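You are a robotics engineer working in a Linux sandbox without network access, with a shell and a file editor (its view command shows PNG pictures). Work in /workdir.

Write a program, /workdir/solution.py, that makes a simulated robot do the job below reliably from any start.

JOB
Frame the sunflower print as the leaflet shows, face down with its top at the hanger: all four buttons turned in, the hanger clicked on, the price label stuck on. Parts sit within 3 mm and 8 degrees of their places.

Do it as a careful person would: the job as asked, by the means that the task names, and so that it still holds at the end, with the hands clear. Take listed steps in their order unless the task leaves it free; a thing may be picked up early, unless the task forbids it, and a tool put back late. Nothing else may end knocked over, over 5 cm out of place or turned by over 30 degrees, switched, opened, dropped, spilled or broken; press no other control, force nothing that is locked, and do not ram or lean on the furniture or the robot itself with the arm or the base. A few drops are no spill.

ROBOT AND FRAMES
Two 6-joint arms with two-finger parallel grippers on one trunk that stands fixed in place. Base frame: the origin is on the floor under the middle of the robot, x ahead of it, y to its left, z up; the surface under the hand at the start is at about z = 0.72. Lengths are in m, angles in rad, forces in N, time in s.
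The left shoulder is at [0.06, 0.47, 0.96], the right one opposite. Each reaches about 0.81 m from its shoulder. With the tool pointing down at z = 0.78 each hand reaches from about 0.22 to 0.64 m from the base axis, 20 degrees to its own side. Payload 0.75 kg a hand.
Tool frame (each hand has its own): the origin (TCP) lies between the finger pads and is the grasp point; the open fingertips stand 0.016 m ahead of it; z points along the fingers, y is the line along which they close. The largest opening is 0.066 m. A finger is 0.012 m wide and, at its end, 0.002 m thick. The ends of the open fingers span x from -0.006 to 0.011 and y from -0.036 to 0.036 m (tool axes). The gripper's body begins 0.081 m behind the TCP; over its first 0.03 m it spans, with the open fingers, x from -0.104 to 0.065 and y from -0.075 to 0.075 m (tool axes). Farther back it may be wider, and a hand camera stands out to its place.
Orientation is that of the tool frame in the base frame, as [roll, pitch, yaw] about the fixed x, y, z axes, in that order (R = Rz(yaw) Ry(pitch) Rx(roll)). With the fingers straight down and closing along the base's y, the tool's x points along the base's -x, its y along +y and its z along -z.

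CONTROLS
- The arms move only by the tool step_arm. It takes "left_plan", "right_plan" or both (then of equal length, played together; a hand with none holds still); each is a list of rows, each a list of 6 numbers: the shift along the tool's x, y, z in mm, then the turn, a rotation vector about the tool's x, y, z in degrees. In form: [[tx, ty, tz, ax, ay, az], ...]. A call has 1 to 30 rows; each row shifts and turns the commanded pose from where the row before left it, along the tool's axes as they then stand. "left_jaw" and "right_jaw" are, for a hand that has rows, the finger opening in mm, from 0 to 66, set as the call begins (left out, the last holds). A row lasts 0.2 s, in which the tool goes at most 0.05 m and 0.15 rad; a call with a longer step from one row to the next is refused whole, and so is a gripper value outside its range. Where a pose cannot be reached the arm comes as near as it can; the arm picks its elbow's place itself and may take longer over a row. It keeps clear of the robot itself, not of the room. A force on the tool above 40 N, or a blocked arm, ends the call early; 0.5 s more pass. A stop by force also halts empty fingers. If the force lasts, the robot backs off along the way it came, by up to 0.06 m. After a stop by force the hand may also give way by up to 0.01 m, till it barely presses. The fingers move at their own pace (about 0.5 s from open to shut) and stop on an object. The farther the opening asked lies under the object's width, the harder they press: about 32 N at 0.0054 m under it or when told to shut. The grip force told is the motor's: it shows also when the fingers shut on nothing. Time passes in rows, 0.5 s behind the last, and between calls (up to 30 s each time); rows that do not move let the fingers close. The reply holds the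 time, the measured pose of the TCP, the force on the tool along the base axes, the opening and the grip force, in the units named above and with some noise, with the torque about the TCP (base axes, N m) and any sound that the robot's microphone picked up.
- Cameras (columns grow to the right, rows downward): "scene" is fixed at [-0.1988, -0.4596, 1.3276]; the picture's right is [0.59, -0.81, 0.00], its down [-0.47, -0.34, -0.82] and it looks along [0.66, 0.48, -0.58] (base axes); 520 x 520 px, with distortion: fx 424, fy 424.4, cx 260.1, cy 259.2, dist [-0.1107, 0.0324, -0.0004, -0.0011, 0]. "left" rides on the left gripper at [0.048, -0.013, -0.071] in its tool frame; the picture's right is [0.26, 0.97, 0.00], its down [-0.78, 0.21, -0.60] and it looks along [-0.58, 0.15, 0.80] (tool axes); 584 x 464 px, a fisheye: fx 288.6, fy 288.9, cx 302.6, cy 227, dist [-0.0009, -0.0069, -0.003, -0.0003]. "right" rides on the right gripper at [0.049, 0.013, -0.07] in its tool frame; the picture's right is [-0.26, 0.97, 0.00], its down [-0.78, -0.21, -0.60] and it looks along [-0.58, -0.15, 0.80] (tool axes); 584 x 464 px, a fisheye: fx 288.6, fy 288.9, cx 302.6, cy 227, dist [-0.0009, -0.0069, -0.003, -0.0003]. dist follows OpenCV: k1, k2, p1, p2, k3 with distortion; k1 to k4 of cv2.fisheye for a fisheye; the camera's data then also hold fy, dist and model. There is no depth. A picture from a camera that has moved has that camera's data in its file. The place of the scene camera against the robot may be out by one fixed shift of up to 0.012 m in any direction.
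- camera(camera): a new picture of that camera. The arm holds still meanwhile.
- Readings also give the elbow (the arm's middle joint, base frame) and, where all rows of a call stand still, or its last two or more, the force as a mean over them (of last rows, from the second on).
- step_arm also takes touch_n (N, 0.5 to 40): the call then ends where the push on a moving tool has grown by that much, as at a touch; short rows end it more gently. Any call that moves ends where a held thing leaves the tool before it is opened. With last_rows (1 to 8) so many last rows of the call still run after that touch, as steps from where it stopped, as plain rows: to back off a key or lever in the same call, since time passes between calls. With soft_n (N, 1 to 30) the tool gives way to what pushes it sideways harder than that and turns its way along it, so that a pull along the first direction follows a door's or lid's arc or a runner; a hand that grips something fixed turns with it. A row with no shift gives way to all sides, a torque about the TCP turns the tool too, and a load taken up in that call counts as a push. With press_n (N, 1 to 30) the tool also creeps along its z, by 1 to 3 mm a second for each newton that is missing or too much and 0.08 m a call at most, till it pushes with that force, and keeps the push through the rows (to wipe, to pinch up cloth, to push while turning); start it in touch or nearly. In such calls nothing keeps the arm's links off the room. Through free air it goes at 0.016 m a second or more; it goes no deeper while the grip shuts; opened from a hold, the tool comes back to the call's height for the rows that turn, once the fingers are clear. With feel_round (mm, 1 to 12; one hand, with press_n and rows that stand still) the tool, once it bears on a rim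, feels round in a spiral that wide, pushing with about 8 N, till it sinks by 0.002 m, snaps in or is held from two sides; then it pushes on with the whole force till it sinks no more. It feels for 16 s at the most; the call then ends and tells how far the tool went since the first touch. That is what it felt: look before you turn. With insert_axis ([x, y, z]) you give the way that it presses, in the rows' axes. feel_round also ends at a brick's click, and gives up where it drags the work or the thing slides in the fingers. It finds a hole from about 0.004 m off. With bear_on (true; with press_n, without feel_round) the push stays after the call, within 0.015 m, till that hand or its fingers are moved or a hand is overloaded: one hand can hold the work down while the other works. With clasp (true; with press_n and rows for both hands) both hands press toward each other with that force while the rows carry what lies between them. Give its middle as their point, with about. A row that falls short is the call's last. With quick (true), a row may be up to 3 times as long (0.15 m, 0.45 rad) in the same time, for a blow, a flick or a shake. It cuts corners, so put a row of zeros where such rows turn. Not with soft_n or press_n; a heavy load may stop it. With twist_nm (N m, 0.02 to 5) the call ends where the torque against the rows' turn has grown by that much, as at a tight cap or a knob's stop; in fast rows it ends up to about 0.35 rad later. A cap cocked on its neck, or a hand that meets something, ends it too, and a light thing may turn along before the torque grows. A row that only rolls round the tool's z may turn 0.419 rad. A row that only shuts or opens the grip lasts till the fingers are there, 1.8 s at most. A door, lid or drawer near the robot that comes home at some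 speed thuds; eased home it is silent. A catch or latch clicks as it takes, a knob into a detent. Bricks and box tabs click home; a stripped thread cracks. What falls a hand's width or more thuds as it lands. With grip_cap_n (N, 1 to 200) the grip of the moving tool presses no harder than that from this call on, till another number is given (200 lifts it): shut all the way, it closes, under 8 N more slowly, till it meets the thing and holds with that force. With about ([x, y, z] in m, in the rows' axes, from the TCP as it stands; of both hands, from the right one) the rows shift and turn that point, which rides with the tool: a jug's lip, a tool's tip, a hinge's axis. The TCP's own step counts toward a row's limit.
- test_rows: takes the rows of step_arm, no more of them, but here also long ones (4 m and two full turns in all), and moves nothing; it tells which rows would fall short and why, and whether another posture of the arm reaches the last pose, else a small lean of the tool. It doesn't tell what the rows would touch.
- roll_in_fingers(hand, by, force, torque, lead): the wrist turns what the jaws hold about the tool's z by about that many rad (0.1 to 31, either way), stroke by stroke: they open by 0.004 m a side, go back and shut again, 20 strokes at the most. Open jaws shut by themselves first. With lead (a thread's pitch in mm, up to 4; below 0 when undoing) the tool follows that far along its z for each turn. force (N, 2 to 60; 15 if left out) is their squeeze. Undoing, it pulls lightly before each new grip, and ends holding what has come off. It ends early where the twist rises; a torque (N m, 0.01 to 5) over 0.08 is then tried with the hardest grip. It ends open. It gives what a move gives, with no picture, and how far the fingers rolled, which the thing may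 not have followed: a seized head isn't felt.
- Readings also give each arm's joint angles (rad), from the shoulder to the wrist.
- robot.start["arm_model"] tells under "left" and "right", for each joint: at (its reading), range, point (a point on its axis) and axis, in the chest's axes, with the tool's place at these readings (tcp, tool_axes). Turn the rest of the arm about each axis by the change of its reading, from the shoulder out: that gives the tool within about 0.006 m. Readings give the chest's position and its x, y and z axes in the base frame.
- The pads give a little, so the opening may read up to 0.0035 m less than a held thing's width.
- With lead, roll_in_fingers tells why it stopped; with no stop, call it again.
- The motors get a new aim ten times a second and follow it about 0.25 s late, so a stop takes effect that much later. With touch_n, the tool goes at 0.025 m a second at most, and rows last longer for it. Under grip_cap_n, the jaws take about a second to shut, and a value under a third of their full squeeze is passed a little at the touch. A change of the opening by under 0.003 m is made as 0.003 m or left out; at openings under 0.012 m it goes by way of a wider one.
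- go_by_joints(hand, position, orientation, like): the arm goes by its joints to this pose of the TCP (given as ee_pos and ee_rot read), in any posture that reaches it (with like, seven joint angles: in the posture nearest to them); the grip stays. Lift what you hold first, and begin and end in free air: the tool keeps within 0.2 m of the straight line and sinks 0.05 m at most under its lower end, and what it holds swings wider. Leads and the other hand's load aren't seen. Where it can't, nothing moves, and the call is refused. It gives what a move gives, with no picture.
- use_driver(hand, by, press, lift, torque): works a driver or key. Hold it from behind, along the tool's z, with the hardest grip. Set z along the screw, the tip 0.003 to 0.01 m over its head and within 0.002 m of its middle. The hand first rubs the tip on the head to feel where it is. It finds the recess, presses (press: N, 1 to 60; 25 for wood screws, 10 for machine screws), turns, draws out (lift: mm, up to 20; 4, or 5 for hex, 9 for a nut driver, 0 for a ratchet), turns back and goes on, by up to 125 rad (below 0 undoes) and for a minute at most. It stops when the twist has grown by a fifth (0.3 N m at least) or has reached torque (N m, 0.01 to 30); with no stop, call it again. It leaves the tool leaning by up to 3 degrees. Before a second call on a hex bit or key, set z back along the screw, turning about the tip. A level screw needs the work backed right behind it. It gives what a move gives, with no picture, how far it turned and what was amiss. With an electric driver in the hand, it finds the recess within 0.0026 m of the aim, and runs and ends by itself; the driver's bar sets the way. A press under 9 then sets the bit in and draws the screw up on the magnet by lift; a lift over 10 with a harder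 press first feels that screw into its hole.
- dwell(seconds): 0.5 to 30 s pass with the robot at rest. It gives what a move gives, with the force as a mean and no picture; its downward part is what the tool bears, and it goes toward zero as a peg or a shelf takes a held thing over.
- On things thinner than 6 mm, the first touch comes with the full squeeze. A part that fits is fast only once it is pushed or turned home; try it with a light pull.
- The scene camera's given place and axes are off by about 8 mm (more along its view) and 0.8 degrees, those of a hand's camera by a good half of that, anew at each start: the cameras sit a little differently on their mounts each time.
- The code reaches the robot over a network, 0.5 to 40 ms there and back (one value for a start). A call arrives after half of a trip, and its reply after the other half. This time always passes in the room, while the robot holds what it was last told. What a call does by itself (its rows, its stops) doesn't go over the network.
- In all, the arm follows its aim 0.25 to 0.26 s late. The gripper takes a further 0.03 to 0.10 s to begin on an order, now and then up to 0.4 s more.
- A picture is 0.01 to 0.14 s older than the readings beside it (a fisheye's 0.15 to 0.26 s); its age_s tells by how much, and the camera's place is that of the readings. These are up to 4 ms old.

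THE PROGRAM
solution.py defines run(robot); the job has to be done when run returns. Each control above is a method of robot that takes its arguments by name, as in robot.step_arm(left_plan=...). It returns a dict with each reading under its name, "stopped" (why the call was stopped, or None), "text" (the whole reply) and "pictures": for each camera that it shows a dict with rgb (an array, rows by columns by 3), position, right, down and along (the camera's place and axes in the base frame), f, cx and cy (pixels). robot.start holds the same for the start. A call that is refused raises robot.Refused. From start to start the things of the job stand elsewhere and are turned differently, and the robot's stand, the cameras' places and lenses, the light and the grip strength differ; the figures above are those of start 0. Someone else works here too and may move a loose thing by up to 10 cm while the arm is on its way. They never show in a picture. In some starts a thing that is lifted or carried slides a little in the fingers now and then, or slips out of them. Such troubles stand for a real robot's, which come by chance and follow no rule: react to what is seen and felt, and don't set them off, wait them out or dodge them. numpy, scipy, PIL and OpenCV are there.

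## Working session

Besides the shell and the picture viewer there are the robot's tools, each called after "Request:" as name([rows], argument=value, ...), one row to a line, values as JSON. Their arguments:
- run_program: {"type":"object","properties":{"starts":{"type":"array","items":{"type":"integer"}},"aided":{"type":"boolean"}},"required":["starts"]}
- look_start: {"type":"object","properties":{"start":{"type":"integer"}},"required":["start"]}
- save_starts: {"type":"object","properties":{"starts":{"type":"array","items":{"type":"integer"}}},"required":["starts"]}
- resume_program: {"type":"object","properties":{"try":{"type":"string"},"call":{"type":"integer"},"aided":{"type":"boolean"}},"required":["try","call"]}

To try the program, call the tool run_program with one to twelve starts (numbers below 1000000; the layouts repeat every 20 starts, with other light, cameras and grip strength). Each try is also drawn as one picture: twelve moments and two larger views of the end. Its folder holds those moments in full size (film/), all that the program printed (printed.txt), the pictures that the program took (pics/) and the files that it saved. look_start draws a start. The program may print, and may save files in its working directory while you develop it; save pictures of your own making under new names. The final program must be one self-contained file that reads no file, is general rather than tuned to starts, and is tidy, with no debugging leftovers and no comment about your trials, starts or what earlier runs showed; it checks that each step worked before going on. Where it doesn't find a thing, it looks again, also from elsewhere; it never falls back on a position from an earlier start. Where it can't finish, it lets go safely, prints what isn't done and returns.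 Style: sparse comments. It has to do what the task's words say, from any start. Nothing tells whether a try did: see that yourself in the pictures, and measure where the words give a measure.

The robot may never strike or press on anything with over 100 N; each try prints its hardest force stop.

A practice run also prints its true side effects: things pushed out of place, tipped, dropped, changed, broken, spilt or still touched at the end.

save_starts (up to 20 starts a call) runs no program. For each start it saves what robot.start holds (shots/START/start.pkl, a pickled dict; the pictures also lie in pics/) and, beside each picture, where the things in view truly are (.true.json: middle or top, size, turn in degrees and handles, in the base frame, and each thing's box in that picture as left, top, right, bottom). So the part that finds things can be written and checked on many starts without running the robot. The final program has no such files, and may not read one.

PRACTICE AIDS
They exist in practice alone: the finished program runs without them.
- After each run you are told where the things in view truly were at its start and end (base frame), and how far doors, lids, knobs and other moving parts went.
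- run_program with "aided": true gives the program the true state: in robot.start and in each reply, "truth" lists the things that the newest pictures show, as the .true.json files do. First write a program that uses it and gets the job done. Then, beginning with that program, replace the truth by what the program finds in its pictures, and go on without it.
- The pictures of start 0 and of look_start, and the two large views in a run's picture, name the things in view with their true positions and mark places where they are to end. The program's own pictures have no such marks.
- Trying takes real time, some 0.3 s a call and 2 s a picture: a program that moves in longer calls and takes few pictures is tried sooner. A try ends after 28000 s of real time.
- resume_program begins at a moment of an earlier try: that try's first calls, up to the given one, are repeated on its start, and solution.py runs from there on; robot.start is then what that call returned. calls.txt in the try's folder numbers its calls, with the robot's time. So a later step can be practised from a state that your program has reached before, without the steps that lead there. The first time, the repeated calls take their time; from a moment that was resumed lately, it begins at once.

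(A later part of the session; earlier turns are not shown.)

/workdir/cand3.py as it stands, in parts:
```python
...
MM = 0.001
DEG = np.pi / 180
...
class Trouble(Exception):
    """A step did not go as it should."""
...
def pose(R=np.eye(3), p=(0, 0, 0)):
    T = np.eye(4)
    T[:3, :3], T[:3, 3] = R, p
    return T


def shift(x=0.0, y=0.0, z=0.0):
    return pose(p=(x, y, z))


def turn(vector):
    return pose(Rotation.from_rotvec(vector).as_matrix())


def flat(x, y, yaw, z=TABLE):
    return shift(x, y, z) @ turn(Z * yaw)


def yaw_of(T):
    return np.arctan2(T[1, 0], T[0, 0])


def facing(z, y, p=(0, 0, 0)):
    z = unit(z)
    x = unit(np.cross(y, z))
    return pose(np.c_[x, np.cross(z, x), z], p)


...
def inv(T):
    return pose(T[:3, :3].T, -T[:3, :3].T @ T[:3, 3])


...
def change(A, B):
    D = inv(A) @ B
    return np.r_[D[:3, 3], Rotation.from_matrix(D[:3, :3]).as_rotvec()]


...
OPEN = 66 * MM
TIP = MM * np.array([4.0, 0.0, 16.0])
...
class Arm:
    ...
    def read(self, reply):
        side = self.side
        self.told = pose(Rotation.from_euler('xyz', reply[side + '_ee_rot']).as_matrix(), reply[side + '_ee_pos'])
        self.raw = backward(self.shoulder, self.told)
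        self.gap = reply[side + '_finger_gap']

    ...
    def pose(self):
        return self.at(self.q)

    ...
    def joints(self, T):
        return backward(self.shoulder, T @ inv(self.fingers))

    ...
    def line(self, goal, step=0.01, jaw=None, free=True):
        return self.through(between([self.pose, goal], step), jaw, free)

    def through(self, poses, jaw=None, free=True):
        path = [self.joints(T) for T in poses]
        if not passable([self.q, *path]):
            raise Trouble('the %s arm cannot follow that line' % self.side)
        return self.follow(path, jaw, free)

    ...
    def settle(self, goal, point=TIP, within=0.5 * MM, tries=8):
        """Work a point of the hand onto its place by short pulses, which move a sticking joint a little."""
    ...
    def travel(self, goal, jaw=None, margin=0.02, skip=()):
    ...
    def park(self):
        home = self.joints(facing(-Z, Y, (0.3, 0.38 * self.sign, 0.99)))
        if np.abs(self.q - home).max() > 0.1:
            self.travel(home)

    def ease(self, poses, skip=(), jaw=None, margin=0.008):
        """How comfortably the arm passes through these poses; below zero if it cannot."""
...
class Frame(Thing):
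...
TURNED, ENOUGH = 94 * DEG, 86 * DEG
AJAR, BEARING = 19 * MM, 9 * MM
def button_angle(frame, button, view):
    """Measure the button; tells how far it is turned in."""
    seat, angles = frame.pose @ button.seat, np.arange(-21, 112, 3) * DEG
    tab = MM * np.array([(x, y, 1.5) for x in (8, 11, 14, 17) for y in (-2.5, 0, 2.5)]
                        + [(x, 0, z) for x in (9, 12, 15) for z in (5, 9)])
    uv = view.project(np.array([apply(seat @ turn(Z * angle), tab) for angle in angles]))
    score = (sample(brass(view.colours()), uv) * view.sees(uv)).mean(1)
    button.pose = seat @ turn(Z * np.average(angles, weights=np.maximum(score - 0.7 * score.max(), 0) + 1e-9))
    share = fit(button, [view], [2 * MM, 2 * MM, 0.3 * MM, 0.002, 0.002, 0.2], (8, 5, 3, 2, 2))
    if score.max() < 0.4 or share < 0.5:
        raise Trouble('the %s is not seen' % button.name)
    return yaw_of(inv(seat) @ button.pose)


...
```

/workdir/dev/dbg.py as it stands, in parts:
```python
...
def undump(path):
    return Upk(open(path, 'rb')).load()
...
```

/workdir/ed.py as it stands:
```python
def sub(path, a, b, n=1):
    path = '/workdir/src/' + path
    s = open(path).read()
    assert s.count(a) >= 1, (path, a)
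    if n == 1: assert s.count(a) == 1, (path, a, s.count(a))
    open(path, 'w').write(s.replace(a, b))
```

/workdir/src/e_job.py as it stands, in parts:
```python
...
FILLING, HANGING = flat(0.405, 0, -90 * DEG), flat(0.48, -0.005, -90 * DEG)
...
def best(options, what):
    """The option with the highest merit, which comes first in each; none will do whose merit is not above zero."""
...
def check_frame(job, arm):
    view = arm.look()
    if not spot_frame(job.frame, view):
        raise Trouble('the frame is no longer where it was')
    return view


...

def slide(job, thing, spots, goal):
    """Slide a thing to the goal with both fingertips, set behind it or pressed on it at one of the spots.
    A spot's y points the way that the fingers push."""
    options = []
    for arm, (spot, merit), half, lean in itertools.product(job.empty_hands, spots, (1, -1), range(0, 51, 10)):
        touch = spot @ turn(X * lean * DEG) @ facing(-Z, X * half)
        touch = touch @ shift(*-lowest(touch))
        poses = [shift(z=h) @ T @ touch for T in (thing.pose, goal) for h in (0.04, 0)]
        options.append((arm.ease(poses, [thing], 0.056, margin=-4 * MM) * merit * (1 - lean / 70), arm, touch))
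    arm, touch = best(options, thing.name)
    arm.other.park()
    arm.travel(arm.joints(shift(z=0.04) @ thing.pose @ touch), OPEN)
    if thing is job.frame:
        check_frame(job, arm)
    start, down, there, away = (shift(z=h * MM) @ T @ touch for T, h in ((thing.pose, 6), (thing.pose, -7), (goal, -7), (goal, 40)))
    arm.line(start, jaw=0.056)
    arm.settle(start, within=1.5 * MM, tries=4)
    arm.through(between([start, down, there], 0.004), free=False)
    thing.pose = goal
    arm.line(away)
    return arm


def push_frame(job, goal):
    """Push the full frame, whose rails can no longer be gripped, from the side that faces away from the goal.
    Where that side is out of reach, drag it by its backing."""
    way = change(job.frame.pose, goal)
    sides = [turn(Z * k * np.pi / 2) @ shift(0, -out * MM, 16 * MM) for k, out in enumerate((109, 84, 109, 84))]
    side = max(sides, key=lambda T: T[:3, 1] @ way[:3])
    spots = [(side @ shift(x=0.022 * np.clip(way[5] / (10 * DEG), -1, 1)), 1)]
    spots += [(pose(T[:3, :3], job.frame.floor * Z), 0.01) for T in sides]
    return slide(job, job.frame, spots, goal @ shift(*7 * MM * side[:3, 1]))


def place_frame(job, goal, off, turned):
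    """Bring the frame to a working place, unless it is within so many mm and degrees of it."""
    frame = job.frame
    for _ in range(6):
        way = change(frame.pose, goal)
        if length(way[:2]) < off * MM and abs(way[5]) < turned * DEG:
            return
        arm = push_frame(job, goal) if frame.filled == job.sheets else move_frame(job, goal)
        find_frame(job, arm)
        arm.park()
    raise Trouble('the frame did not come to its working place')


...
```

```bash
cd /workdir && cat src/b_arm.py
```

```text
# ---------------------------------------------------------------- the arms

UPPER, CRANK, FORE, HAND = np.hypot(0.3, 0.06), np.arctan2(0.06, 0.3), 0.3, 0.2
LOWEST = np.array([-2.0, -1.7, 0.6, -2.98, 0.25, -2.98])
HIGHEST = np.array([2.0, 1.15, 2.95, 2.98, 2.12, 2.98])
EFFORT = np.array([1.0, 1.0, 1.0, 0.5, 0.5, 0.3])
PULSE_GAIN = np.array([0.4, 0.8, 0.5, 0.35, 0.35, 0.35])
PULSE_FLOOR = np.array([1.2, 1.3, 1.5, 0.4, 0.4, 0.4])
STIFFNESS = np.array([200.0, 200.0, 250.0, 45.0, 60.0, 10.0])
OPEN = 66 * MM
TIP = MM * np.array([4.0, 0.0, 16.0])

FINGER = [(16, -1.5, 9.5, 0, 2), (-26, -17, 17, 3, 20), (-55, -26, 33, 6, 31), (-81, -26, 33, 6, 42)]
PALM = [block(-32, 32, -75, 75, -115, -81), block(-104, 0, -28, 28, -150, -81),
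        block(0, 66, -38, 38, -140, -72), block(-35, 35, -40, 40, -215, -115)]
FOREARM = block(-32, 32, -42, 42, -30, 300)
BLINKERS = [block(-26, 12, 31, 75, -40, 17), block(-26, 12, -75, -31, -40, 17)]
PEDESTAL = block(-75, 75, -75, 75, -240, 40)
DECK = block(-400, 182, -700, 700, 600, 842)


def hand_solids(gap):
    finger = [slab(a, b) + Y * gap / 2 for a, b in zip(FINGER, FINGER[1:])]
    return finger + [part * (1, -1, 1) for part in finger] + PALM


def lowest(T):
    """Midway between the fingertips' corners that lie lowest in this pose."""
    return TIP - X * 5.5 * MM * np.clip(20 * T[2, 0], -1, 1)


def links(shoulder, q):
    """Place and axes of forearm and hand, for one set of joint angles or for many."""
    q = np.moveaxis(np.asarray(q), -1, 0)
    base = spin(2, q[0])
    elbow = shoulder + UPPER * (base @ spin(1, q[1] + CRANK))[..., 2]
    fore = base @ spin(1, q[1] + q[2])
    hand = fore @ spin(2, q[3]) @ spin(1, q[4]) @ spin(2, q[5])
    return fore, elbow, hand, elbow + FORE * fore[..., 2] + HAND * hand[..., 2]


def forward(shoulder, q):
    return pose(*links(shoulder, q)[2:])


def backward(shoulder, T):
    w = T[:3, 3] - HAND * T[:3, 2] - shoulder
    bend = np.arccos(np.clip((w @ w - UPPER ** 2 - FORE ** 2) / (2 * UPPER * FORE), -1, 1))
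    lean = np.arctan2(np.hypot(w[0], w[1]), w[2]) - np.arctan2(FORE * np.sin(bend), UPPER + FORE * np.cos(bend))
    swing = np.arctan2(w[1], w[0])
    M = (spin(2, swing) @ spin(1, lean + bend)).T @ T[:3, :3]
    return np.array([swing, lean - CRANK, bend + CRANK, np.arctan2(M[1, 2], M[0, 2]),
                     np.arccos(np.clip(M[2, 2], -1, 1)), np.arctan2(M[2, 1], -M[2, 0])])


def leeway(q):
    return np.minimum(q - LOWEST, HIGHEST - q).min(-1)


def passable(path):
    """Whether the joints can go on from the first of these angles through the others."""
    return leeway(np.array(path[1:])).min() > -0.07 and np.abs(np.diff(path, axis=0)).max() < 0.6


class Arm:
    """One arm. Poses are those of the real fingers: the readings corrected by what the camera has shown."""

    def __init__(self, robot, side, things):
        self.robot, self.side, self.things = robot, side, things
        self.sign = 1 if side == 'left' else -1
        self.shoulder = np.array([0.06, 0.47 * self.sign, 0.96])
        self.bias, self.floor = np.zeros(6), np.zeros((2, 6))
        self.other = self.load = self.source = None
        self.casts, self.level = [], 188.0
        self.jaw, self.snapped = OPEN, False
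        self.read(robot.start)
        self.lens = inv(self.told) @ camera_pose(robot.start['pictures'][side])
        self.aim = self.told
        self.forget()

    def forget(self):
        """Drop the calibration."""
        self.offset, self.fingers, self.mount, self.outline = np.zeros(6), np.eye(4), self.lens, None

    def read(self, reply):
        side = self.side
        self.told = pose(Rotation.from_euler('xyz', reply[side + '_ee_rot']).as_matrix(), reply[side + '_ee_pos'])
        self.raw = backward(self.shoulder, self.told)
        self.gap = reply[side + '_finger_gap']

    @property
    def q(self):
        return self.raw + self.offset

    @property
    def pose(self):
        return self.at(self.q)

    def at(self, q):
        return forward(self.shoulder, q) @ self.fingers

    def joints(self, T):
        return backward(self.shoulder, T @ inv(self.fingers))

    def solids(self):
        fore, elbow = links(self.shoulder, self.q)[:2]
        return [apply(self.pose, part) for part in hand_solids(self.gap)] + [apply(pose(fore, elbow), FOREARM)]

    def hull(self):
        return cKDTree(np.concatenate([skin(part, 0.025) for part in self.solids()]))

    def clearance(self, Q, skip=(), jaw=None, alone=False):
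        """Least distance of arm and load from the room and the other arm, for each set of joint angles."""
        fore, elbow, hand, tcp = links(self.shoulder, np.atleast_2d(Q))
        local = [skin(part, 0.025) for part in hand_solids(self.jaw if jaw is None else jaw)]
        thing, grip = self.load or (None, None)
        if thing:
            local += [apply(grip, skin(part, 0.025)) for part in thing.solids]
        local = apply(self.fingers, np.concatenate(local))
        P = np.concatenate([local @ hand.transpose(0, 2, 1) + tcp[:, None],
                            skin(FOREARM, 0.05) @ fore.transpose(0, 2, 1) + elbow[:, None]], 1).astype(np.float32)
        room = P[..., 2].min(1) - TABLE
        blocks = [(t.pose, part) for t in self.things if t.known and t is not thing and t not in skip
                  for part in t.bulk]
        blocks += [(pose(p=arm.shoulder), PEDESTAL) for arm in (self, self.other)] + [(shift(), DECK)]
        for T, part in blocks:
            room = np.minimum(room, outside(part, apply(inv(T), P)).min(1))
        if alone:
            return room
        return np.minimum(room, self.other.hull().query(P, distance_upper_bound=0.08)[0].min(1) - 0.015)

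    def sync(self):
        """Make the commanded pose a known one."""
        for x, z in ((0, 0), (10, 10), (-10, 10), (20, 30)):
            T = shift(x * MM, 0, z * MM) @ forward(self.shoulder, self.raw - self.drag(self.q)[0])
            try:
                self.hear(self.robot.go_by_joints(hand=self.side, position=T[:3, 3].tolist(),
                                                  orientation=Rotation.from_matrix(T[:3, :3]).as_euler('xyz').tolist()))
            except self.robot.Refused:
                continue
            self.aim = T
            return
        raise Trouble('the %s arm is stuck' % self.side)

    def hear(self, reply):
        self.read(reply)
        self.other.read(reply)
        if any(line.startswith('heard') and 'snap' in line for line in reply['text'].splitlines()):
            self.snapped = self.other.snapped = True

    def play(self, aims, jaw=None):
        """Send joint aims as rows. Tells whether all of them ran."""
        self.jaw = self.jaw if jaw is None else jaw
        rows, poses = [], [self.aim]
        for q in aims:
            last = poses[-1]
            whole = change(last, forward(self.shoulder, q - self.offset))
            parts = int(max(length(whole[:3]) / 0.048, length(whole[3:]) / 0.145)) + 1
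            poses += [nudge(last, whole * (k + 1) / parts) for k in range(parts)]
        for a, b in zip(poses, poses[1:]):
            rows.append((change(a, b) / np.repeat([MM, DEG], 3)).tolist())
        for k in range(0, len(rows), 30):
            try:
                reply = self.robot.step_arm(**{self.side + '_plan': rows[k:k + 30], self.side + '_jaw': self.jaw / MM})
            except self.robot.Refused as refusal:
                raise Trouble('the %s arm refused a move: %s' % (self.side, refusal)) from refusal
            self.hear(reply)
            self.aim = poses[min(k + 30, len(rows))]
            if reply['stopped'] or 'out of reach' in reply['text']:
                self.sync()
                return False
        return True

    def drag(self, q):
        """How far the joints sag past their aims at these angles, and how far friction holds them back."""
        fore, _, hand, tcp = links(np.zeros(3), q)
        reach, lever = length((tcp - 0.1 * hand[:, 2])[:2]), np.cross(hand[:, 2], -Z)
        sag = [-1.4, 60 * reach - 2, 3, 10 * lever @ fore[:, 2], 6 * lever @ fore @ spin(2, q[3])[:, 1], 0]
        return MM * np.array(sag) + self.bias, MM * np.array([2.5, 7 + 28 * reach, 6.8, 1.8, 3.3, 2.5])

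    def follow(self, path, jaw=None, free=True):
        """Run through joint angles, each aim led by the friction that the joint has to overcome.
        Moves through free air also refine the estimate of the sag."""
        path = np.array([self.q] + list(path))
        ahead = path[np.minimum(np.arange(1, len(path)) + 1, len(path) - 1)]
        behind = path[np.maximum(np.arange(1, len(path)) - 3, 0)]
        lead = np.tanh((ahead - behind) / (3 * MM))
        sag, friction = np.moveaxis([self.drag(q) for q in path[1:]], 1, 0)
        aims = path[1:] - sag + friction * lead
        done = self.play(list(aims) + [aims[-1], path[-1] - sag[-1]], jaw)
        if done and free:
            self.bias += 0.4 * np.clip(self.q - path[-1], -0.012, 0.012) * np.abs(lead[-1])
        return done

    def line(self, goal, step=0.01, jaw=None, free=True):
        return self.through(between([self.pose, goal], step), jaw, free)

    def through(self, poses, jaw=None, free=True):
        path = [self.joints(T) for T in poses]
        if not passable([self.q, *path]):
            raise Trouble('the %s arm cannot follow that line' % self.side)
        return self.follow(path, jaw, free)

    def jacobian(self, point=TIP):
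        q = self.q
        return np.array([apply(self.at(q + 1e-4 * e), point) - apply(self.at(q), point) for e in np.eye(6)]).T / 1e-4

    def strain(self, force):
        """How far the joints' aims must lie past their angles for the fingertips to push with that force."""
        give = force @ self.jacobian() / STIFFNESS
        return give + np.clip(give, -self.drag(self.q)[1], self.drag(self.q)[1])

    def press(self, forces):
        """Push down where the fingertips rest, harder and harder until something snaps."""
        rest = self.q - self.drag(self.q)[0]
        for force in forces:
            if not self.play([rest + self.strain(-Z * force)] * 5) or self.snapped:
                break
        self.play([rest] * 2)

    def grip(self, jaw, rows=3):
        self.play([self.q - self.drag(self.q)[0]] * rows, jaw)

    def settle(self, goal, point=TIP, within=0.5 * MM, tries=8):
        """Work a point of the hand onto its place by short pulses, which move a sticking joint a little."""
        for _ in range(tries):
            q, miss = self.q, apply(goal, point) - apply(self.pose, point)
            wrist = (self.joints(goal) - q)[3:]
            wrist[np.abs(wrist) < 6 * MM] = 0
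            if length(miss) < within and not wrist.any():
                break
            J = self.jacobian(point)
            want = np.r_[np.linalg.solve(J[:, :3], miss - J[:, 3:] @ wrist), wrist]
            step = np.clip(want, -0.02, 0.02) * (np.abs(want) * length(J.T) > within / 2.5)
            step[3:] = np.clip(wrist, -0.02, 0.02)
            way, (sag, friction) = ((step > 0).astype(int), np.arange(6)), self.drag(q)
            pulse = np.sign(step) * np.maximum(PULSE_FLOOR * friction + self.floor[way], 0) + step / PULSE_GAIN
            if not self.play([q - sag + pulse, q - sag + step]):
                break
            short = np.abs(step) - (self.q - q) * np.sign(step)
            self.floor[way] = np.clip(self.floor[way] + np.clip(0.5 * short / PULSE_GAIN, -0.004, 0.004), -0.012, 0.012)

    def route(self, goal, margin, skip=()):
        """Corners of a free way in joint space, from a roadmap whose edges are checked on demand."""
        ends = np.array([self.q, goal])
        slack = np.maximum(margin - self.clearance(ends, skip) + 2 * MM, 0)

        def free(a, b):
            Q = np.linspace(a, b, int(length((b - a) * EFFORT) / 0.03) + 3)
            near = np.exp(-length((Q[:, None] - ends) * EFFORT) / 0.15) @ slack
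            return (self.clearance(Q, skip) > margin - near).all()

        if free(*ends):
            return ends
        random = np.random.default_rng(0)
        for spread in (0.25, 0.5, 0.9):
            mix = random.uniform(size=(150, 1))
            nodes = mix * ends[0] + (1 - mix) * ends[1] + random.normal(size=(150, 6)) * spread
            nodes = nodes[leeway(nodes) > 0]
            nodes = np.r_[ends, nodes[self.clearance(nodes, skip) > margin + 0.01]]
            cost = length((nodes[:, None] - nodes) * EFFORT) + 0.1
            cost[0, 1] = cost[1, 0] = np.inf
            sound = set()
            for _ in range(120):
                far, before = dijkstra(cost, indices=1, return_predecessors=True)
                if np.isinf(far[0]):
                    break
                way = [0]
                while way[-1] != 1:
                    way.append(before[way[-1]])
                for a, b in zip(way, way[1:]):
                    if (a, b) not in sound and not free(nodes[a], nodes[b]):
                        cost[a, b] = cost[b, a] = np.inf
                        break
                    sound.add((a, b))
                else:
                    return nodes[way]
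        raise Trouble('no free way for the %s arm' % self.side)

    def travel(self, goal, jaw=None, margin=0.02, skip=()):
        self.jaw = self.jaw if jaw is None else jaw
        if leeway(goal) < -0.05:
            raise Trouble('the %s arm cannot reach that far' % self.side)
        for _ in range(2):
            corners = self.route(goal, margin, skip)
            path, pace = [], 0.07 if self.load else 0.1
            for a, b in zip(corners, corners[1:]):
                n = int(length((b - a) * np.maximum(EFFORT, 0.8)) / pace * 1.25) + 2
                s = np.arange(1, n + 1) / n
                path += list(a + (s - 0.1 * np.sin(2 * np.pi * s))[:, None] * (b - a))
            if self.follow(path) or np.abs(self.q - goal).max() < 0.06:
                return
        raise Trouble('the %s arm was stopped on its way' % self.side)

    def park(self):
        home = self.joints(facing(-Z, Y, (0.3, 0.38 * self.sign, 0.99)))
        if np.abs(self.q - home).max() > 0.1:
            self.travel(home)

    def ease(self, poses, skip=(), jaw=None, margin=0.008):
        """How comfortably the arm passes through these poses; below zero if it cannot."""
        Q = np.array([self.joints(T) for T in poses])
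        spare = leeway(Q).min()
        if spare < 0 or np.abs(np.diff(Q, axis=0)).max(initial=0) > 1.5:
            return -1.0
        room = self.clearance(Q, skip, jaw, alone=True).min() - margin
        return min(spare, 0.5) + 15 * min(room, 0.02) if room > 0 else room

    def look(self):
        return View(self, self.robot.camera(camera=self.side)['pictures'][self.side])

    def vantage(self, points, azimuth, elevation, distance, roll=None, skip=(), margin=0.02):
        """Joint angles from which the camera has a free view of some points, as nearly from that direction as can be."""
        camera = inv(self.fingers) @ self.mount
        sight = inv(facing(SIGHT, Y, camera[:3, 3]))
        points = np.atleast_2d(points)
        middle, wanted, now = points.mean(0), heading(azimuth, elevation), self.q
        rival, options = self.other.hull(), []
        for da, de, far in itertools.product((0, -20, 20, -45, 45, -80, 80), (0, -12, 12, -25), (1, 1.25, 1.6)):
            way = heading(azimuth + da * DEG, elevation + de * DEG)
            eye = middle + way * distance * far
            if rival.query(np.linspace(eye, middle + 0.04 * way, 12))[0].min() < 0.02:
                continue
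            for angle in np.arange(0, 360, 30) * DEG:
                T = facing(-way, heading(angle, 0), eye) @ sight
                q = self.joints(T)
                if leeway(q) > 0:
                    rays = unit(apply(inv(T @ camera), points))
                    hidden = shadowed(apply(inv(T), points), camera[:3, 3], BLINKERS)
                    hidden |= (rays[:, 2] < 0.6) | (np.abs(rays[:, 1]) > 0.65)
                    cost = 2.5 * length(way - wanted) + 1.5 * (far - 1) + 3 * max(0.25 - leeway(q), 0) + 4 * hidden.mean()
                    cost += 0.15 * length((q - now) * EFFORT) + (0 if roll is None else 0.3 * abs(q[5] - roll))
                    options.append((cost, q))
        Q = np.array([q for _, q in sorted(options, key=lambda option: option[0])])
        for k in range(0, len(Q), 40):
            free = self.clearance(Q[k:k + 40], skip) > margin
            if free.any():
                return Q[k + free.argmax()]
        raise Trouble('the %s camera finds no place to look from' % self.side)
```

```bash
cd /workdir && cat src/d_things.py && cat dev/dbg.py && cat from.sh
```

```text
# ---------------------------------------------------------------- the things

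def corners(width, height, z, y=0.0):
    return MM * np.array([(sx * width / 2, y + sy * height / 2, z) for sx, sy in ((-1, -1), (1, -1), (1, 1), (-1, 1))])


def outline(points, step=3 * MM):
    """Points and directions round a polygon, which runs anticlockwise when seen from above."""
    P, D = zip(*(strung(a, b, step) for a, b in zip(points, np.roll(points, -1, axis=0))))
    return np.concatenate(P), np.concatenate(D)


def ring(outer, inner, z0, z1):
    (W, H), (w, h) = np.array(outer) / 2, np.array(inner) / 2
    return [block(-W, -w, -H, H, z0, z1), block(w, W, -H, H, z0, z1),
            block(-W, W, -H, -h, z0, z1), block(-W, W, h, H, z0, z1)]


def pattern(inside, around):
    inside, around = np.concatenate(inside), np.concatenate(around)
    return np.r_[inside, around].round(4), np.r_[np.ones(len(inside)), -np.ones(len(around))]


class Thing:
    """Something on the table: its pose, the blocks it is made of, and how it shows in a picture."""
    contrast, faint, least = (-1 / 3,) * 3, 8, 40

    def __init__(self, name, solids, T=None):
        self.name, self.solids, self.bulk = name, solids, solids
        self.pose, self.known = T, T is not None

    @property
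    def centre(self):
        return self.pose[:3, 3]

    def stand(self, T):
        self.pose, self.known = T, True

    def shade(self, eye):
        """Weights of red, green and blue that make it brighter than what is around it."""
        return self.contrast


class Frame(Thing):
    OUTER, REBATE, WINDOW, TOP, LIP = (150.9, 201.0), (103.3, 153.15), (92.0, 141.9), 16.0, 5.7
    least = 300
    PLATE = corners(48.3, 14.25, 16.2, -91.6)

    def __init__(self):
        Thing.__init__(self, 'frame', ring(self.OUTER, self.REBATE, 0, self.TOP)
                       + ring(self.OUTER, self.WINDOW, 0, self.LIP))
        self.bulk = [block(-76, 76, -101, 101, 0, 28)]
        self.filled = []

    @property
    def floor(self):
        """Height of what lies in the rebate."""
        return self.LIP * MM + sum(sheet.thickness for sheet in self.filled)

    def edges(self, eye):
        rims = [(corners(*self.OUTER, self.TOP), 0.2, -1, 0, 1), (corners(*self.OUTER, 0), 0, 1, -2, 0),
                (self.PLATE, 0, -1, 0, -1)]
        rims.append((corners(*self.REBATE, self.TOP), 0.0, -1, -0.2 - 0.1 * len(self.filled), 1))
        if not self.filled:
            rims += [(corners(*self.WINDOW, self.LIP), 0.0, -1, -0.7, 1), (corners(*self.WINDOW, 0), 0, -1, 0, -1)]
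        found = []
        for points, above, outer_sign, below, inner_sign in rims:
            P, D = outline(points)
            outward = (unit(eye - P) * np.cross(D, Z)).sum(1)
            sign = outer_sign * (outward > above) + inner_sign * (outward <= below)
            found.append(np.c_[P, D, sign][sign != 0])
        found = np.concatenate(found)
        return found[:, :3], found[:, 3:6], found[:, 6]

    def tint(self, colours):
        bright, red, blue = colours
        return ramp(bright, 0.68, 0.55) * ramp(blue - red, -0.3, -0.15)

    def marks(self):
        rail = outline(corners(127, 177, self.TOP), 0.008)[0]
        plate = (np.abs(rail[:, 0]) < 0.024) & (rail[:, 1] < 0)
        return pattern([rail[~plate]], [rail[plate], rail[plate], outline(corners(180, 230, self.TOP), 0.016)[0],
                                        outline(corners(66, 116, self.TOP), 0.01)[0]])


class Button(Thing):
    """x from its rivet along its tab, which carries a fin."""
    contrast, faint, least = (0, 1, -1), 6, 20

    def __init__(self, side, x, y, parked):
        Thing.__init__(self, side + ' button', [block(5, 17, -1.5, 1.5, 1.5, 11)])
        self.seat = flat(x * MM, y * MM, parked * DEG, Frame.TOP * MM)

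    def edges(self, eye):
        side = MM * np.array([(-3, -4.6, 1.5), (16, -3.8, 1.5)])
        rivet = MM * np.array([2.9 * heading(-angle, 0) + 2 * Z for angle in np.arange(0, 360, 45) * DEG])
        P, D = (np.concatenate(part) for part in zip(strung(*side, MM), strung(*side[::-1] * (1, -1, 1), MM), outline(rivet)))
        return P, D, np.ones(len(P))


class Holder(Thing):
    """The block that a sheet stands in; when it is empty, its slot shows."""

    def __init__(self, name):
        Thing.__init__(self, 'holder of the ' + name, [block(-62, 62, -34, 34, 0, 22)])
        self.home = None

    def tint(self, colours):
        return ramp(colours[0] / cv2.morphologyEx(colours[0], cv2.MORPH_CLOSE, np.ones((11, 11))), 0.7, 0.4)

    def marks(self):
        slot = MM * np.array([(x, 0, 22) for x in range(-48, 49, 6)])
        return pattern([slot], [outline(corners(116, 14, 22), 0.008)[0]])


class Sheet(Thing):
    """Glass, mat, print or backing: x across, y toward the top, z out of the face."""
    SIZE = (102.0, 152.0)
    UPRIGHT = shift(z=82 * MM) @ turn(X * np.pi / 2)

    def __init__(self, name, thickness, contrast, tint, window=None, laid=(0.5, 0.5, -0.4)):
        half = thickness / 2
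        Thing.__init__(self, name, ring(self.SIZE, window, -half, half) if window else [block(-51, 51, -76, 76, -half, half)])
        self.thickness, self.contrast, self.tint, self.window = thickness * MM, contrast, tint, window
        self.holder, self.arm, self.laid = Holder(name), None, laid
        self.least, self.faint = 180 if window else 100, 5

    def stand(self, T):
        self.pose, self.holder.pose = T @ self.UPRIGHT, T
        self.known = self.holder.known = True

    def edges(self, eye):
        P, D = outline(corners(*self.SIZE, 0))
        if self.window:
            inner = outline(corners(*self.window, 0)[::-1])
            P, D = np.r_[P, inner[0]], np.r_[D, inner[1]]
        beside = ((eye - P) * np.cross(D, Z)).sum(1) > 0
        up, clear = np.sign(eye[2]), np.abs(unit(eye - P)[:, 2]) > 0.3
        P = P + np.outer(np.where(beside, -up, up) * self.thickness / 2, Z)
        return P[clear], D[clear], np.full(clear.sum(), up)

    def marks(self):
        def standing(xs, zs):
            return MM * np.array([(x, 0, z) for x in xs for z in zs])
        heights = (45, 70, 95, 120, 150)
        inside = [standing((-43, 43), heights), standing((-22, 0, 22), (150,))]
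        around = [standing((-60, 60), heights), standing((-40, -13, 13, 40), (168,))]
        (around if self.window else inside).append(standing((-22, 22), (45, 70, 95, 120)))
        return pattern(inside, around)


class Print(Sheet):
    """Its face shows a picture within a white border."""

    def shade(self, eye):
        return (-1, 1, 0) if eye[2] > 0 else self.contrast

    def edges(self, eye):
        if eye[2] < 0:
            return Sheet.edges(self, eye)
        P, D = outline(corners(94, 144, 1))
        clear = unit(eye - P)[:, 2] > 0.3
        return P[clear], D[clear], np.ones(clear.sum())


def glass_tint(colours):
    bright, red, blue = colours
    return ramp(red + 0.4 * blue, -0.07, -0.12) * ramp(blue, -0.08, -0.16) * ramp(blue, -0.75, -0.6) * ramp(bright, 0.4, 0.5)


def mat_tint(colours):
    bright, red, blue = colours
    return ramp(bright, 0.55, 0.68) * ramp(abs(red + 0.02), 0.14, 0.08) * ramp(abs(blue + 0.05), 0.16, 0.1)


def print_tint(colours):
    bright, red, blue = colours
    return ramp(bright, 0.2, 0.4) * np.maximum(ramp(red, -0.15, -0.25) * ramp(blue, -0.15, -0.05), ramp(blue, -0.8, -1.0))


def backing_tint(colours):
    bright, red, blue = colours
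    return ramp(bright, 0.72, 0.6) * ramp(red, 0.22, 0.29) * ramp(blue, -0.75, -0.6)


class Feeder(Thing):
    """The label's feeder; the label lies on it, with its lower end past the front."""
    HEIGHT = 75.0

    def __init__(self):
        Thing.__init__(self, 'label feeder', [block(-60, 60, -59, 59, 0, self.HEIGHT)])

    def tint(self, colours):
        bright, _, blue = colours
        return ramp(bright, 0.6, 0.8) * ramp(blue, -0.22, -0.14)

    def marks(self):
        return pattern([outline(corners(40, 65, self.HEIGHT, -45), 0.008)[0]],
                       [outline(corners(62, 87, self.HEIGHT, -45), 0.008)[0]])


class Leaflet(Thing):
    def __init__(self):
        Thing.__init__(self, 'leaflet', [block(-210, 210, -97 + 0.5 * z, 97, 0, z + 34) for z in range(0, 265, 33)])

    def tint(self, colours):
        bright, red, blue = colours
        return ramp(bright, 0.6, 0.75) * ramp(abs(red - 0.04), 0.1, 0.06) * ramp(abs(blue + 0.13), 0.14, 0.08)

    def marks(self):
        def face(xs, zs):
            return MM * np.array([(x, 0.5 * z - 97, z) for x in xs for z in zs])
        across = np.linspace(-200, 200, 15)
        return pattern([face(across, (8, 60, 120)), face((-200, 200), (30, 90, 150))],
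                       [face(across, (0,)) - 0.012 * Y, face((-224, 224), (8, 30, 60, 90, 120, 150))])


def brass(colours):
    _, red, blue = colours
    return ramp(blue + 0.5 * red, -0.5, -0.72) * ramp(red, 0.0, 0.1)


class Hanger(Thing):
    """x along its plate, z from the pegs toward the bridge."""
    ON_SIDE = shift(z=5 * MM) @ turn(X * np.pi / 2)
    ACROSS = MM * np.array([[(-9, -5, 11), (9, -5, 11)], [(9, 5, 11), (-9, 5, 11)], [(9, 4.2, 0), (-9, 4.2, 0)]])
    faint, least = 5, 40

    def __init__(self):
        Thing.__init__(self, 'picture hanger', [block(-20, 20, -5, 5, 0, 1.5), block(-11, 11, -5, 5, 9.5, 11),
                                                block(-11, -9, -5, 5, 0, 11), block(9, 11, -5, 5, 0, 11)])
        self.bulk, self.tint, self.home = [block(-20, 20, -5, 5, -6, 11)], brass, None

    def in_hand(self, eye):
        """Seen from the hand that holds it, its lit top stands out from the shadow under the bridge."""
        return self.pose[2, 2] > 0.6 and eye[1] > 0 and np.hypot(4 * eye[0], length(eye)) < 0.14

    def shade(self, eye):
        return (0, 0.7, -1) if self.in_hand(eye) else (0.45, 0, -1)

    def edges(self, eye):
        if self.in_hand(eye):
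            P, D = (np.concatenate(part) for part in zip(*(strung(*line, MM) for line in self.ACROSS)))
            return P, D, np.ones(len(P))
        found = []
        for part, axis, i, j in itertools.product(self.solids, range(3), (0, 1), (0, 1)):
            a, b = np.moveaxis(part, axis, 2)[i, j]
            faces = np.delete([Z, X, Y], axis, 0) * [[2 * i - 1], [2 * j - 1]]
            if np.prod(faces @ (eye - a)) < 0 and length(b - a) > 3 * MM:
                P, D = strung(a, b, MM, 0.1)
                left = unit(np.cross(eye - P, D))
                sign = -np.sign(left @ faces.sum(0))
                beside = P - 0.6 * MM * left * sign[:, None]
                clear = ~shadowed(beside + 0.05 * unit(P - eye), eye, self.solids)
                found.append(np.c_[P, D, sign][clear])
        found = np.concatenate(found)
        return found[:, :3], found[:, 3:6], found[:, 6]

    def marks(self):
        plate = [(x, -0.7, z) for x in (-18, -14, -5, 5, 14, 18) for z in (4, 7)]
        bridge = [(x, y, z) for x, y in ((-10, -6), (-9, -10), (0, -10), (9, -10), (10, -6)) for z in (4, 7)]
        beside = MM * np.array([(x, y, 5) for x in (-19, 19) for y in (-9, -12)])
        return pattern([MM * np.array(plate + bridge)], [outline(corners(60, 40, 5, -4), 0.008)[0], beside])


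class Label(Thing):
    """x across, y toward its red heading, z out of its face. Its lower third, the tab, bends when it is held."""
    SIZE = (50.0, 75.0)
    ON_FEEDER = shift(0, -45 * MM, 75.3 * MM)
    CREASE, HEAD = -12.5 * MM * Y, 37.5 * MM * Y
    contrast, least, held = (0.3, 0, 0.7), 50, False

    def __init__(self):
        Thing.__init__(self, 'price label', [block(-25, 25, -37.5, 37.5, -0.2, -0.1)])

    def tab(self, bend):
        return about(self.CREASE, -X * bend)

    def edges(self, eye):
        band = strung(*MM * np.array([(25, 22.5, 0), (-25, 22.5, 0)]), 2 * MM)
        P, D = (np.concatenate(part) for part in zip(outline(corners(*self.SIZE, 0), 2 * MM), band))
        tab = P[:, 1] < self.CREASE[1] + 2 * MM
        clear = (unit(eye - P)[:, 2] > 0.3) & ~(tab & self.held)
        return P[clear], D[clear], np.ones(clear.sum())


# ---- development only
import pickle, time
np.set_printoptions(precision=4, suppress=True, linewidth=170)
LOGF = []
def note(*a):
    t = ' '.join('%.3f' % x if isinstance(x, (float, np.floating)) else str(x) for x in a)
    LOGF.append(t)
    if ROBOT: ROBOT[0].flush(t)
    else: print(t)
ROBOT = []
class Spy:
    def __init__(s, robot):
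        s.r = robot; s.start = robot.start; s.Refused = robot.Refused; s.calls = 0; s.truth = {}; s.last = robot.start; s.t = robot.start.get('time', 0); s.f = open('notes.txt', 'w'); ROBOT[:] = [s]; s.take(robot.start)
    def flush(s, t): s.f.write('[%d %.0fs] %s\n' % (s.calls, s.t, t)); s.f.flush()
    def take(s, r):
        s.t = r.get('time', s.t)
        for th in r.get('truth') or []:
            n = th['name']
            if n == 'sheet holder':
                near = [k for k, t in s.truth.items() if k.startswith(n) and length(np.subtract(t['centre'], th['centre'])[:2]) < 0.05]
                n = near[0] if near else n + str(len(s.truth))
            old = s.truth.get(n)
            if old and length(np.subtract(old['centre'], th['centre'])) > 0.012 and 'button' not in n: s.flush('  moved %s %s %s -> %s %s tilt %s' % (n, old['centre'], old.get('yaw'), th['centre'], th.get('yaw'), th.get('tilt'))) if hasattr(s, 'f') else 0
            s.truth[n] = th
    def __getattr__(s, n):
        f = getattr(s.r, n)
        def g(*a, **k):
            r = f(*a, **k); s.calls += 1; s.take(r)
            if n != 'camera': s.prev, s.last = s.last, r
            if r.get('stopped'): s.flush('STOPPED ' + str(r['stopped'])[:150])
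            if 'out of reach' in r.get('text', '') and n != 'test_rows': s.flush('SHORT ' + r['text'][r['text'].index('out of reach'):][:150])
            for l in r.get('text', '').splitlines():
                if l.startswith('heard'): s.flush('SOUND ' + l[:100])
            return r
        return g
def tr(*names):
    for n in names:
        t = ROBOT[0].truth.get(n)
        note('  truth', n, t and {k: t[k] for k in ('centre', 'yaw', 'tilt', 'foot_top_z', 'now') if k in t})
class Pk(pickle.Pickler):
    def persistent_id(s, o):
        if isinstance(o, Spy): return 'robot'
        if isinstance(o, (type, type(note))) and globals().get(o.__name__) is o and o.__module__ == Spy.__module__: return 'c:' + o.__name__
    def reducer_override(s, o):
        if globals().get(type(o).__name__) is type(o) and type(o).__module__ == Spy.__module__:
            d = dict(o.__dict__)
            if isinstance(o, View): d['rgb'] = np.clip(d['rgb'].round(), 0, 255).astype(np.uint8) if d['arm'] is None else d['rgb'].astype(np.float16)
            import copyreg
            return copyreg._reconstructor, (type(o), object, None), d
        return NotImplemented
class Upk(pickle.Unpickler):
    def persistent_load(s, p): return (ROBOT[0] if ROBOT else None) if p == 'robot' else globals()[p[2:]]
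def dump(o, name):
    with open(name + '.pkl', 'wb') as f: Pk(f).dump(o)
    if ROBOT: note('dumped', name)
def undump(path):
    return Upk(open(path, 'rb')).load()
def fix(views):
    for v in views: v.rgb = v.rgb.astype(np.float32)
    return views
LAGS = []
_play = Arm.play
def play(self, aims, jaw=None):
    q0 = self.q; r = _play(self, aims, jaw)
    LAGS.append((self.side, q0, np.array(aims), self.q, ROBOT[0].last.get(self.side + '_ft_force') if ROBOT else 0)); return r
Arm.play = play
import copy
KEPT = []
def keep(view, things):
    v = copy.copy(view); v.arm = None
    KEPT.append((v, [copy.copy(t) for t in things], len(LOGF)))
    for t in KEPT[-1][1]:
        if hasattr(t, 'filled'): t.filled = list(t.filled)
def checkpoint(job, name):
    dump((job, ROBOT[0].calls, ROBOT[0].truth), name)
def restore(path):
    job, ROBOT[0].calls, ROBOT[0].truth = undump(path); return job
def experiment(body):
    def run(robot):
        robot = Spy(robot)
        try: body(robot)
        except Exception as e:
            note('CRASH', type(e).__name__, e, [(f.name, f.lineno) for f in traceback.extract_tb(e.__traceback__)][2:])
        finally: dump(KEPT, 'kept'); dump(LAGS, 'lags')
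    return run
def trh(sheet):
    hs = [t for n, t in ROBOT[0].truth.items() if n.startswith('sheet holder')]
    if not hs: return
    t = min(hs, key=lambda t: length(np.array(t['centre'])[:2] - sheet.holder.pose[:2, 3]))
    note('  holder', t['centre'], t['yaw'], t['tilt'])
def trl(name='price label'):
    if name not in ROBOT[0].truth: return
    h, f = ROBOT[0].truth[name], ROBOT[0].truth['picture frame']
    note('  true in frame', name, (apply(inv(flat(*f['centre'][:2], f['yaw'] * DEG)), h['centre']) / MM).round(1), h['yaw'] - f['yaw'], h['tilt'], h['foot_top_z'], f['centre'], f['yaw'])
def extra(r): return [l for l in r['text'].split('\n') if l[:4] not in ('left', 'righ', 'ches', 'time', 'stop')]
_settle = Arm.settle
def settle(self, goal, point=TIP, *a, **k):
    _settle(self, goal, point, *a, **k); note('settle', length(apply(goal, point) - apply(self.pose, point)) / MM)
Arm.settle = settle
import traceback
#!/bin/bash
# from.sh run checkpoint first last
cd /workdir
./build.sh from
echo "RUN, CP, FIRST, LAST = '$1', '$2', $3, $4" >> solution.py
grep "dumped $2\$" runs/$1/notes.txt
```

```bash
cd /workdir && cp -r src src_v8 && python - <<'E'
from ed import sub
sub('src/e_job.py','''    """Push the full frame, whose rails can no longer be gripped, from the side that faces away from the goal.
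    Where that side is out of reach, drag it by its backing."""
    way = change(job.frame.pose, goal)
    sides = [turn(Z * k * np.pi / 2) @ shift(0, -out * MM, 16 * MM) for k, out in enumerate((109, 84, 109, 84))]
    side = max(sides, key=lambda T: T[:3, 1] @ way[:3])
    spots = [(side @ shift(x=0.022 * np.clip(way[5] / (10 * DEG), -1, 1)), 1)]
    spots += [(pose(T[:3, :3], job.frame.floor * Z), 0.01) for T in sides]
    return slide(job, job.frame, spots, goal @ shift(*7 * MM * side[:3, 1]))
''','''    """Push the full frame, whose rails can no longer be gripped, from the side that faces away from the goal.
    Its far side is out of reach, so it is towed instead."""
    way = change(job.frame.pose, goal)
    sides = [turn(Z * k * np.pi / 2) @ shift(0, -out * MM, 16 * MM) for k, out in enumerate((109, 84, 109, 84))]
    side = max(sides, key=lambda T: T[:3, 1] @ way[:3])
    if (job.frame.pose @ side)[0, 1] < -0.7:
        return tow_frame(job, goal)
    spot = side @ shift(x=0.022 * np.clip(way[5] / (10 * DEG), -1, 1))
    return slide(job, job.frame, [(spot, 1)], goal @ shift(*7 * MM * side[:3, 1]))
''')
sub('src/d_things.py','''        self.seat = flat(x * MM, y * MM, parked * DEG, Frame.TOP * MM)
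''','''        self.seat, self.angle = flat(x * MM, y * MM, parked * DEG, Frame.TOP * MM), 0.0
''')
s=open('src/g_buttons.py').read()
i=s.index('    return yaw_of(inv(seat) @ button.pose)\n')
s=s[:i]+'''    button.angle = yaw_of(inv(seat) @ button.pose)
    return button.angle


def fin_holds():
    """The hand's poses on a button, closing on its fin, each with its merit."""
    for half, lean in itertools.product((1, -1), (0, 15, -15, 25, -25, 35, -35)):
        hold = shift((12 - lean / 15) * MM, 0, 3.5 * MM) @ turn(Y * lean * DEG) @ facing(-Z, Y * half)
        yield hold @ shift(*-TIP) @ shift(z=-5 * MM * abs(np.sin(lean * DEG))), 1 - abs(lean) / 55


def over_button(job, arm, button, hold, angle):
    """Bring the hand above a button that is thought to stand at this angle, and measure it."""
    arm.travel(arm.joints(shift(z=0.04) @ job.frame.pose @ button.seat @ turn(Z * angle) @ hold), OPEN)
    button_angle(job.frame, button, check_frame(job, arm))


def pinch_fin(arm, goal):
    """Tells whether the fingers have shut on nothing wider than the fin."""
    for height in (0.012, 0):
        arm.line(shift(z=height) @ goal, 0.005, AJAR)
        arm.settle(shift(z=height) @ goal, within=MM, tries=5)
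    arm.grip(0)
    note('fin', arm.gap / MM)
    return arm.gap < 0.01


def leave_fin(arm):
    arm.grip(max(AJAR, arm.gap + 4 * MM))
    arm.line(shift(z=0.04) @ arm.pose)


def tow_frame(job, goal):
    """Draw the frame to the goal by a button's fin."""
    frame, options = job.frame, []
    for arm, button, (hold, merit) in itertools.product(job.empty_hands, job.buttons, fin_holds()):
        grip = button.seat @ turn(Z * button.angle) @ hold
        poses = [shift(z=h) @ T @ grip for T in (frame.pose, goal) for h in (0.04, 0)]
        options.append((arm.ease(poses, [frame], AJAR, margin=0) * merit, arm, button, hold))
    arm, button, hold = best(options, frame.name)
    arm.other.park()
    over_button(job, arm, button, hold, button.angle)
    if pinch_fin(arm, button.pose @ hold):
        arm.line(goal @ inv(frame.pose) @ button.pose @ hold, 0.005, free=False)
        frame.pose = goal
    leave_fin(arm)
    return arm


def turn_button(job, button):
    """Pinch the button's fin and turn it about its rivet, bearing down so that the frame stays."""
    frame, options = job.frame, []
    place_frame(job, FILLING, 45, 35)
    for arm, (hold, merit) in itertools.product(job.arms, fin_holds()):
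        arc = [frame.pose @ button.seat @ turn(Z * angle) @ hold for angle in np.linspace(0, TURNED, 5)]
        poses = [shift(z=0.04) @ arc[0], *arc, shift(z=0.04) @ arc[-1]]
        options.append((arm.ease(poses, [frame], AJAR, margin=0) * merit, arm, hold))
    arm, hold = best(options, button.name)
    arm.other.park()
    over_button(job, arm, button, hold, 0)
    for more in (0, 3 * DEG, 6 * DEG, 9 * DEG):
        if button.angle > ENOUGH:
            break
        if pinch_fin(arm, button.pose @ hold):
            steps = np.linspace(0, TURNED + more - button.angle, 4 + int((TURNED - button.angle) / (6 * DEG)))
            arm.through([button.pose @ flat(0, 0, step, -BEARING) @ hold for step in (0, 0, *steps)], free=False)
        else:
            hold = shift(z=2 * MM) @ hold
        leave_fin(arm)
        over_button(job, arm, button, hold, np.pi / 2)
    arm.park()
    if button.angle <= ENOUGH:
        raise Trouble('the %s did not turn in' % button.name)
'''
open('src/g_buttons.py','w').write(s)
E
grep -n "slide(" src/*.py; git -C /workdir status 2>/dev/null | head -1; diff <(python - <<'E'
s=open('/workdir/cand3.py').read(); i=s.index('def slide'); print(s[i:s.index('def place_frame')])
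E
) <(python - <<'E'
s=open('/workdir/src/e_job.py').read(); i=s.index('def slide'); print(s[i:s.index('def place_frame')])
E
)
cat > t79.py <<'E'
exec(open('/workdir/lib.py').read())
note=lambda *a:None
job=undump('/workdir/runs/116_start260/step17.pkl')[0]
frame=job.frame
for ang in (0,np.pi/2):
 for y in (0,0.08,-0.08):
  for x in (0.48,0.52,0.55,0.58):
    frame.pose=flat(x,y,-90*DEG); row=[]
    for goal in (FILLING,HANGING):
      for button in job.buttons:
        o=[]
        for arm,(hold,merit) in itertools.product(job.arms,fin_holds()):
            grip=button.seat@turn(Z*ang)@hold
            o.append(arm.ease([shift(z=h)@T@grip for T in (frame.pose,goal) for h in (0.04,0)],[frame],AJAR,margin=0)*merit)
        row.append(max(o))
    print(round(ang,2),x,y,np.round(row,2))
E
cat lib.py | head -20; ./build.sh drag; python t79.py
```

```text
src/e_job.py:198:def slide(job, thing, spots, goal):
src/e_job.py:229:    return slide(job, job.frame, spots, goal @ shift(*7 * MM * side[:3, 1]))
src/f_sheets.py:306:        slide(job, holder, spots, holder.home @ shift(y=-0.014))
25c25,26
<     """Push the full frame, whose rails can no longer be gripped, from the side that faces away from the goal."""
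---
>     """Push the full frame, whose rails can no longer be gripped, from the side that faces away from the goal.
>     Where that side is out of reach, drag it by its backing."""
29,30c30,32
<     spot = side @ shift(x=0.022 * np.clip(way[5] / (10 * DEG), -1, 1))
<     return slide(job, job.frame, [(spot, 1)], goal @ shift(*7 * MM * side[:3, 1]))
---
>     spots = [(side @ shift(x=0.022 * np.clip(way[5] / (10 * DEG), -1, 1)), 1)]
>     spots += [(pose(T[:3, :3], job.frame.floor * Z), 0.01) for T in sides]
>     return slide(job, job.frame, spots, goal @ shift(*7 * MM * side[:3, 1]))
import glob
for _f in sorted(glob.glob('/workdir/src/[a-z]*.py'))+['/workdir/dev/dbg.py']: exec(compile(open(_f).read(),_f,'exec'))
from tile import tile
def show(ims,cols=1,out='/workdir/v/a.png',scale=1,labels=None): tile([np.ascontiguousarray(np.clip(i,0,255).astype(np.uint8)[...,::-1]) if i.ndim==3 else np.clip(i,0,255).astype(np.uint8) for i in ims],cols,out,scale,labels)
def big(v,k=1): return cv2.resize(np.clip(v.rgb,0,255).astype(np.uint8),None,fx=k,fy=k,interpolation=cv2.INTER_CUBIC)
def draw(im,uv,col=(255,0,0),k=1):
    for u,v in uv:
        if np.isfinite(u) and abs(u)<3000 and abs(v)<3000: cv2.circle(im,(int(round(((u+.5)*k-.5)*8)),int(round(((v+.5)*k-.5)*8))),5,col,-1,cv2.LINE_AA,3)
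    return im
def over(v,things,k=2,crop=True,pad=25):
    im=big(v,k); U=[]
    for t,col in zip(things,[(255,0,0),(0,0,255),(0,255,0),(255,0,255),(0,255,255)]*3):
        eye=apply(inv(t.pose),v.pose[:3,3]); P=t.edges(eye)[0]
        if not len(P): continue
        P=P[~shadowed(P,eye,t.solids)]; uv=v.project(apply(t.pose,P)); U.append(uv); draw(im,uv[v.sees(uv)],col,k)
    if crop:
        U=np.concatenate(U); a=np.maximum((U.min(0)-pad)*k,0).astype(int); b=((U.max(0)+pad)*k).astype(int); im=im[a[1]:b[1],a[0]:b[0]]
    return im
def last(k=None,n=1):
    r=sorted(glob.glob('/workdir/runs/*_start%s'%('*' if k is None else k))); return r[-n]Traceback (most recent call last):
  File "<stdin>", line 2, in <module>
  File "/workdir/ed.py", line 3, in sub
    s = open(path).read()
        ~~~~^^^^^^
FileNotFoundError: [Errno 2] No such file or directory: '/workdir/src/src/e_job.py'
Traceback (most recent call last):
  File "/workdir/t79.py", line 12, in <module>
    for arm,(hold,merit) in itertools.product(job.arms,fin_holds()):
                                                       ^^^^^^^^^
NameError: name 'fin_holds' is not defined
```

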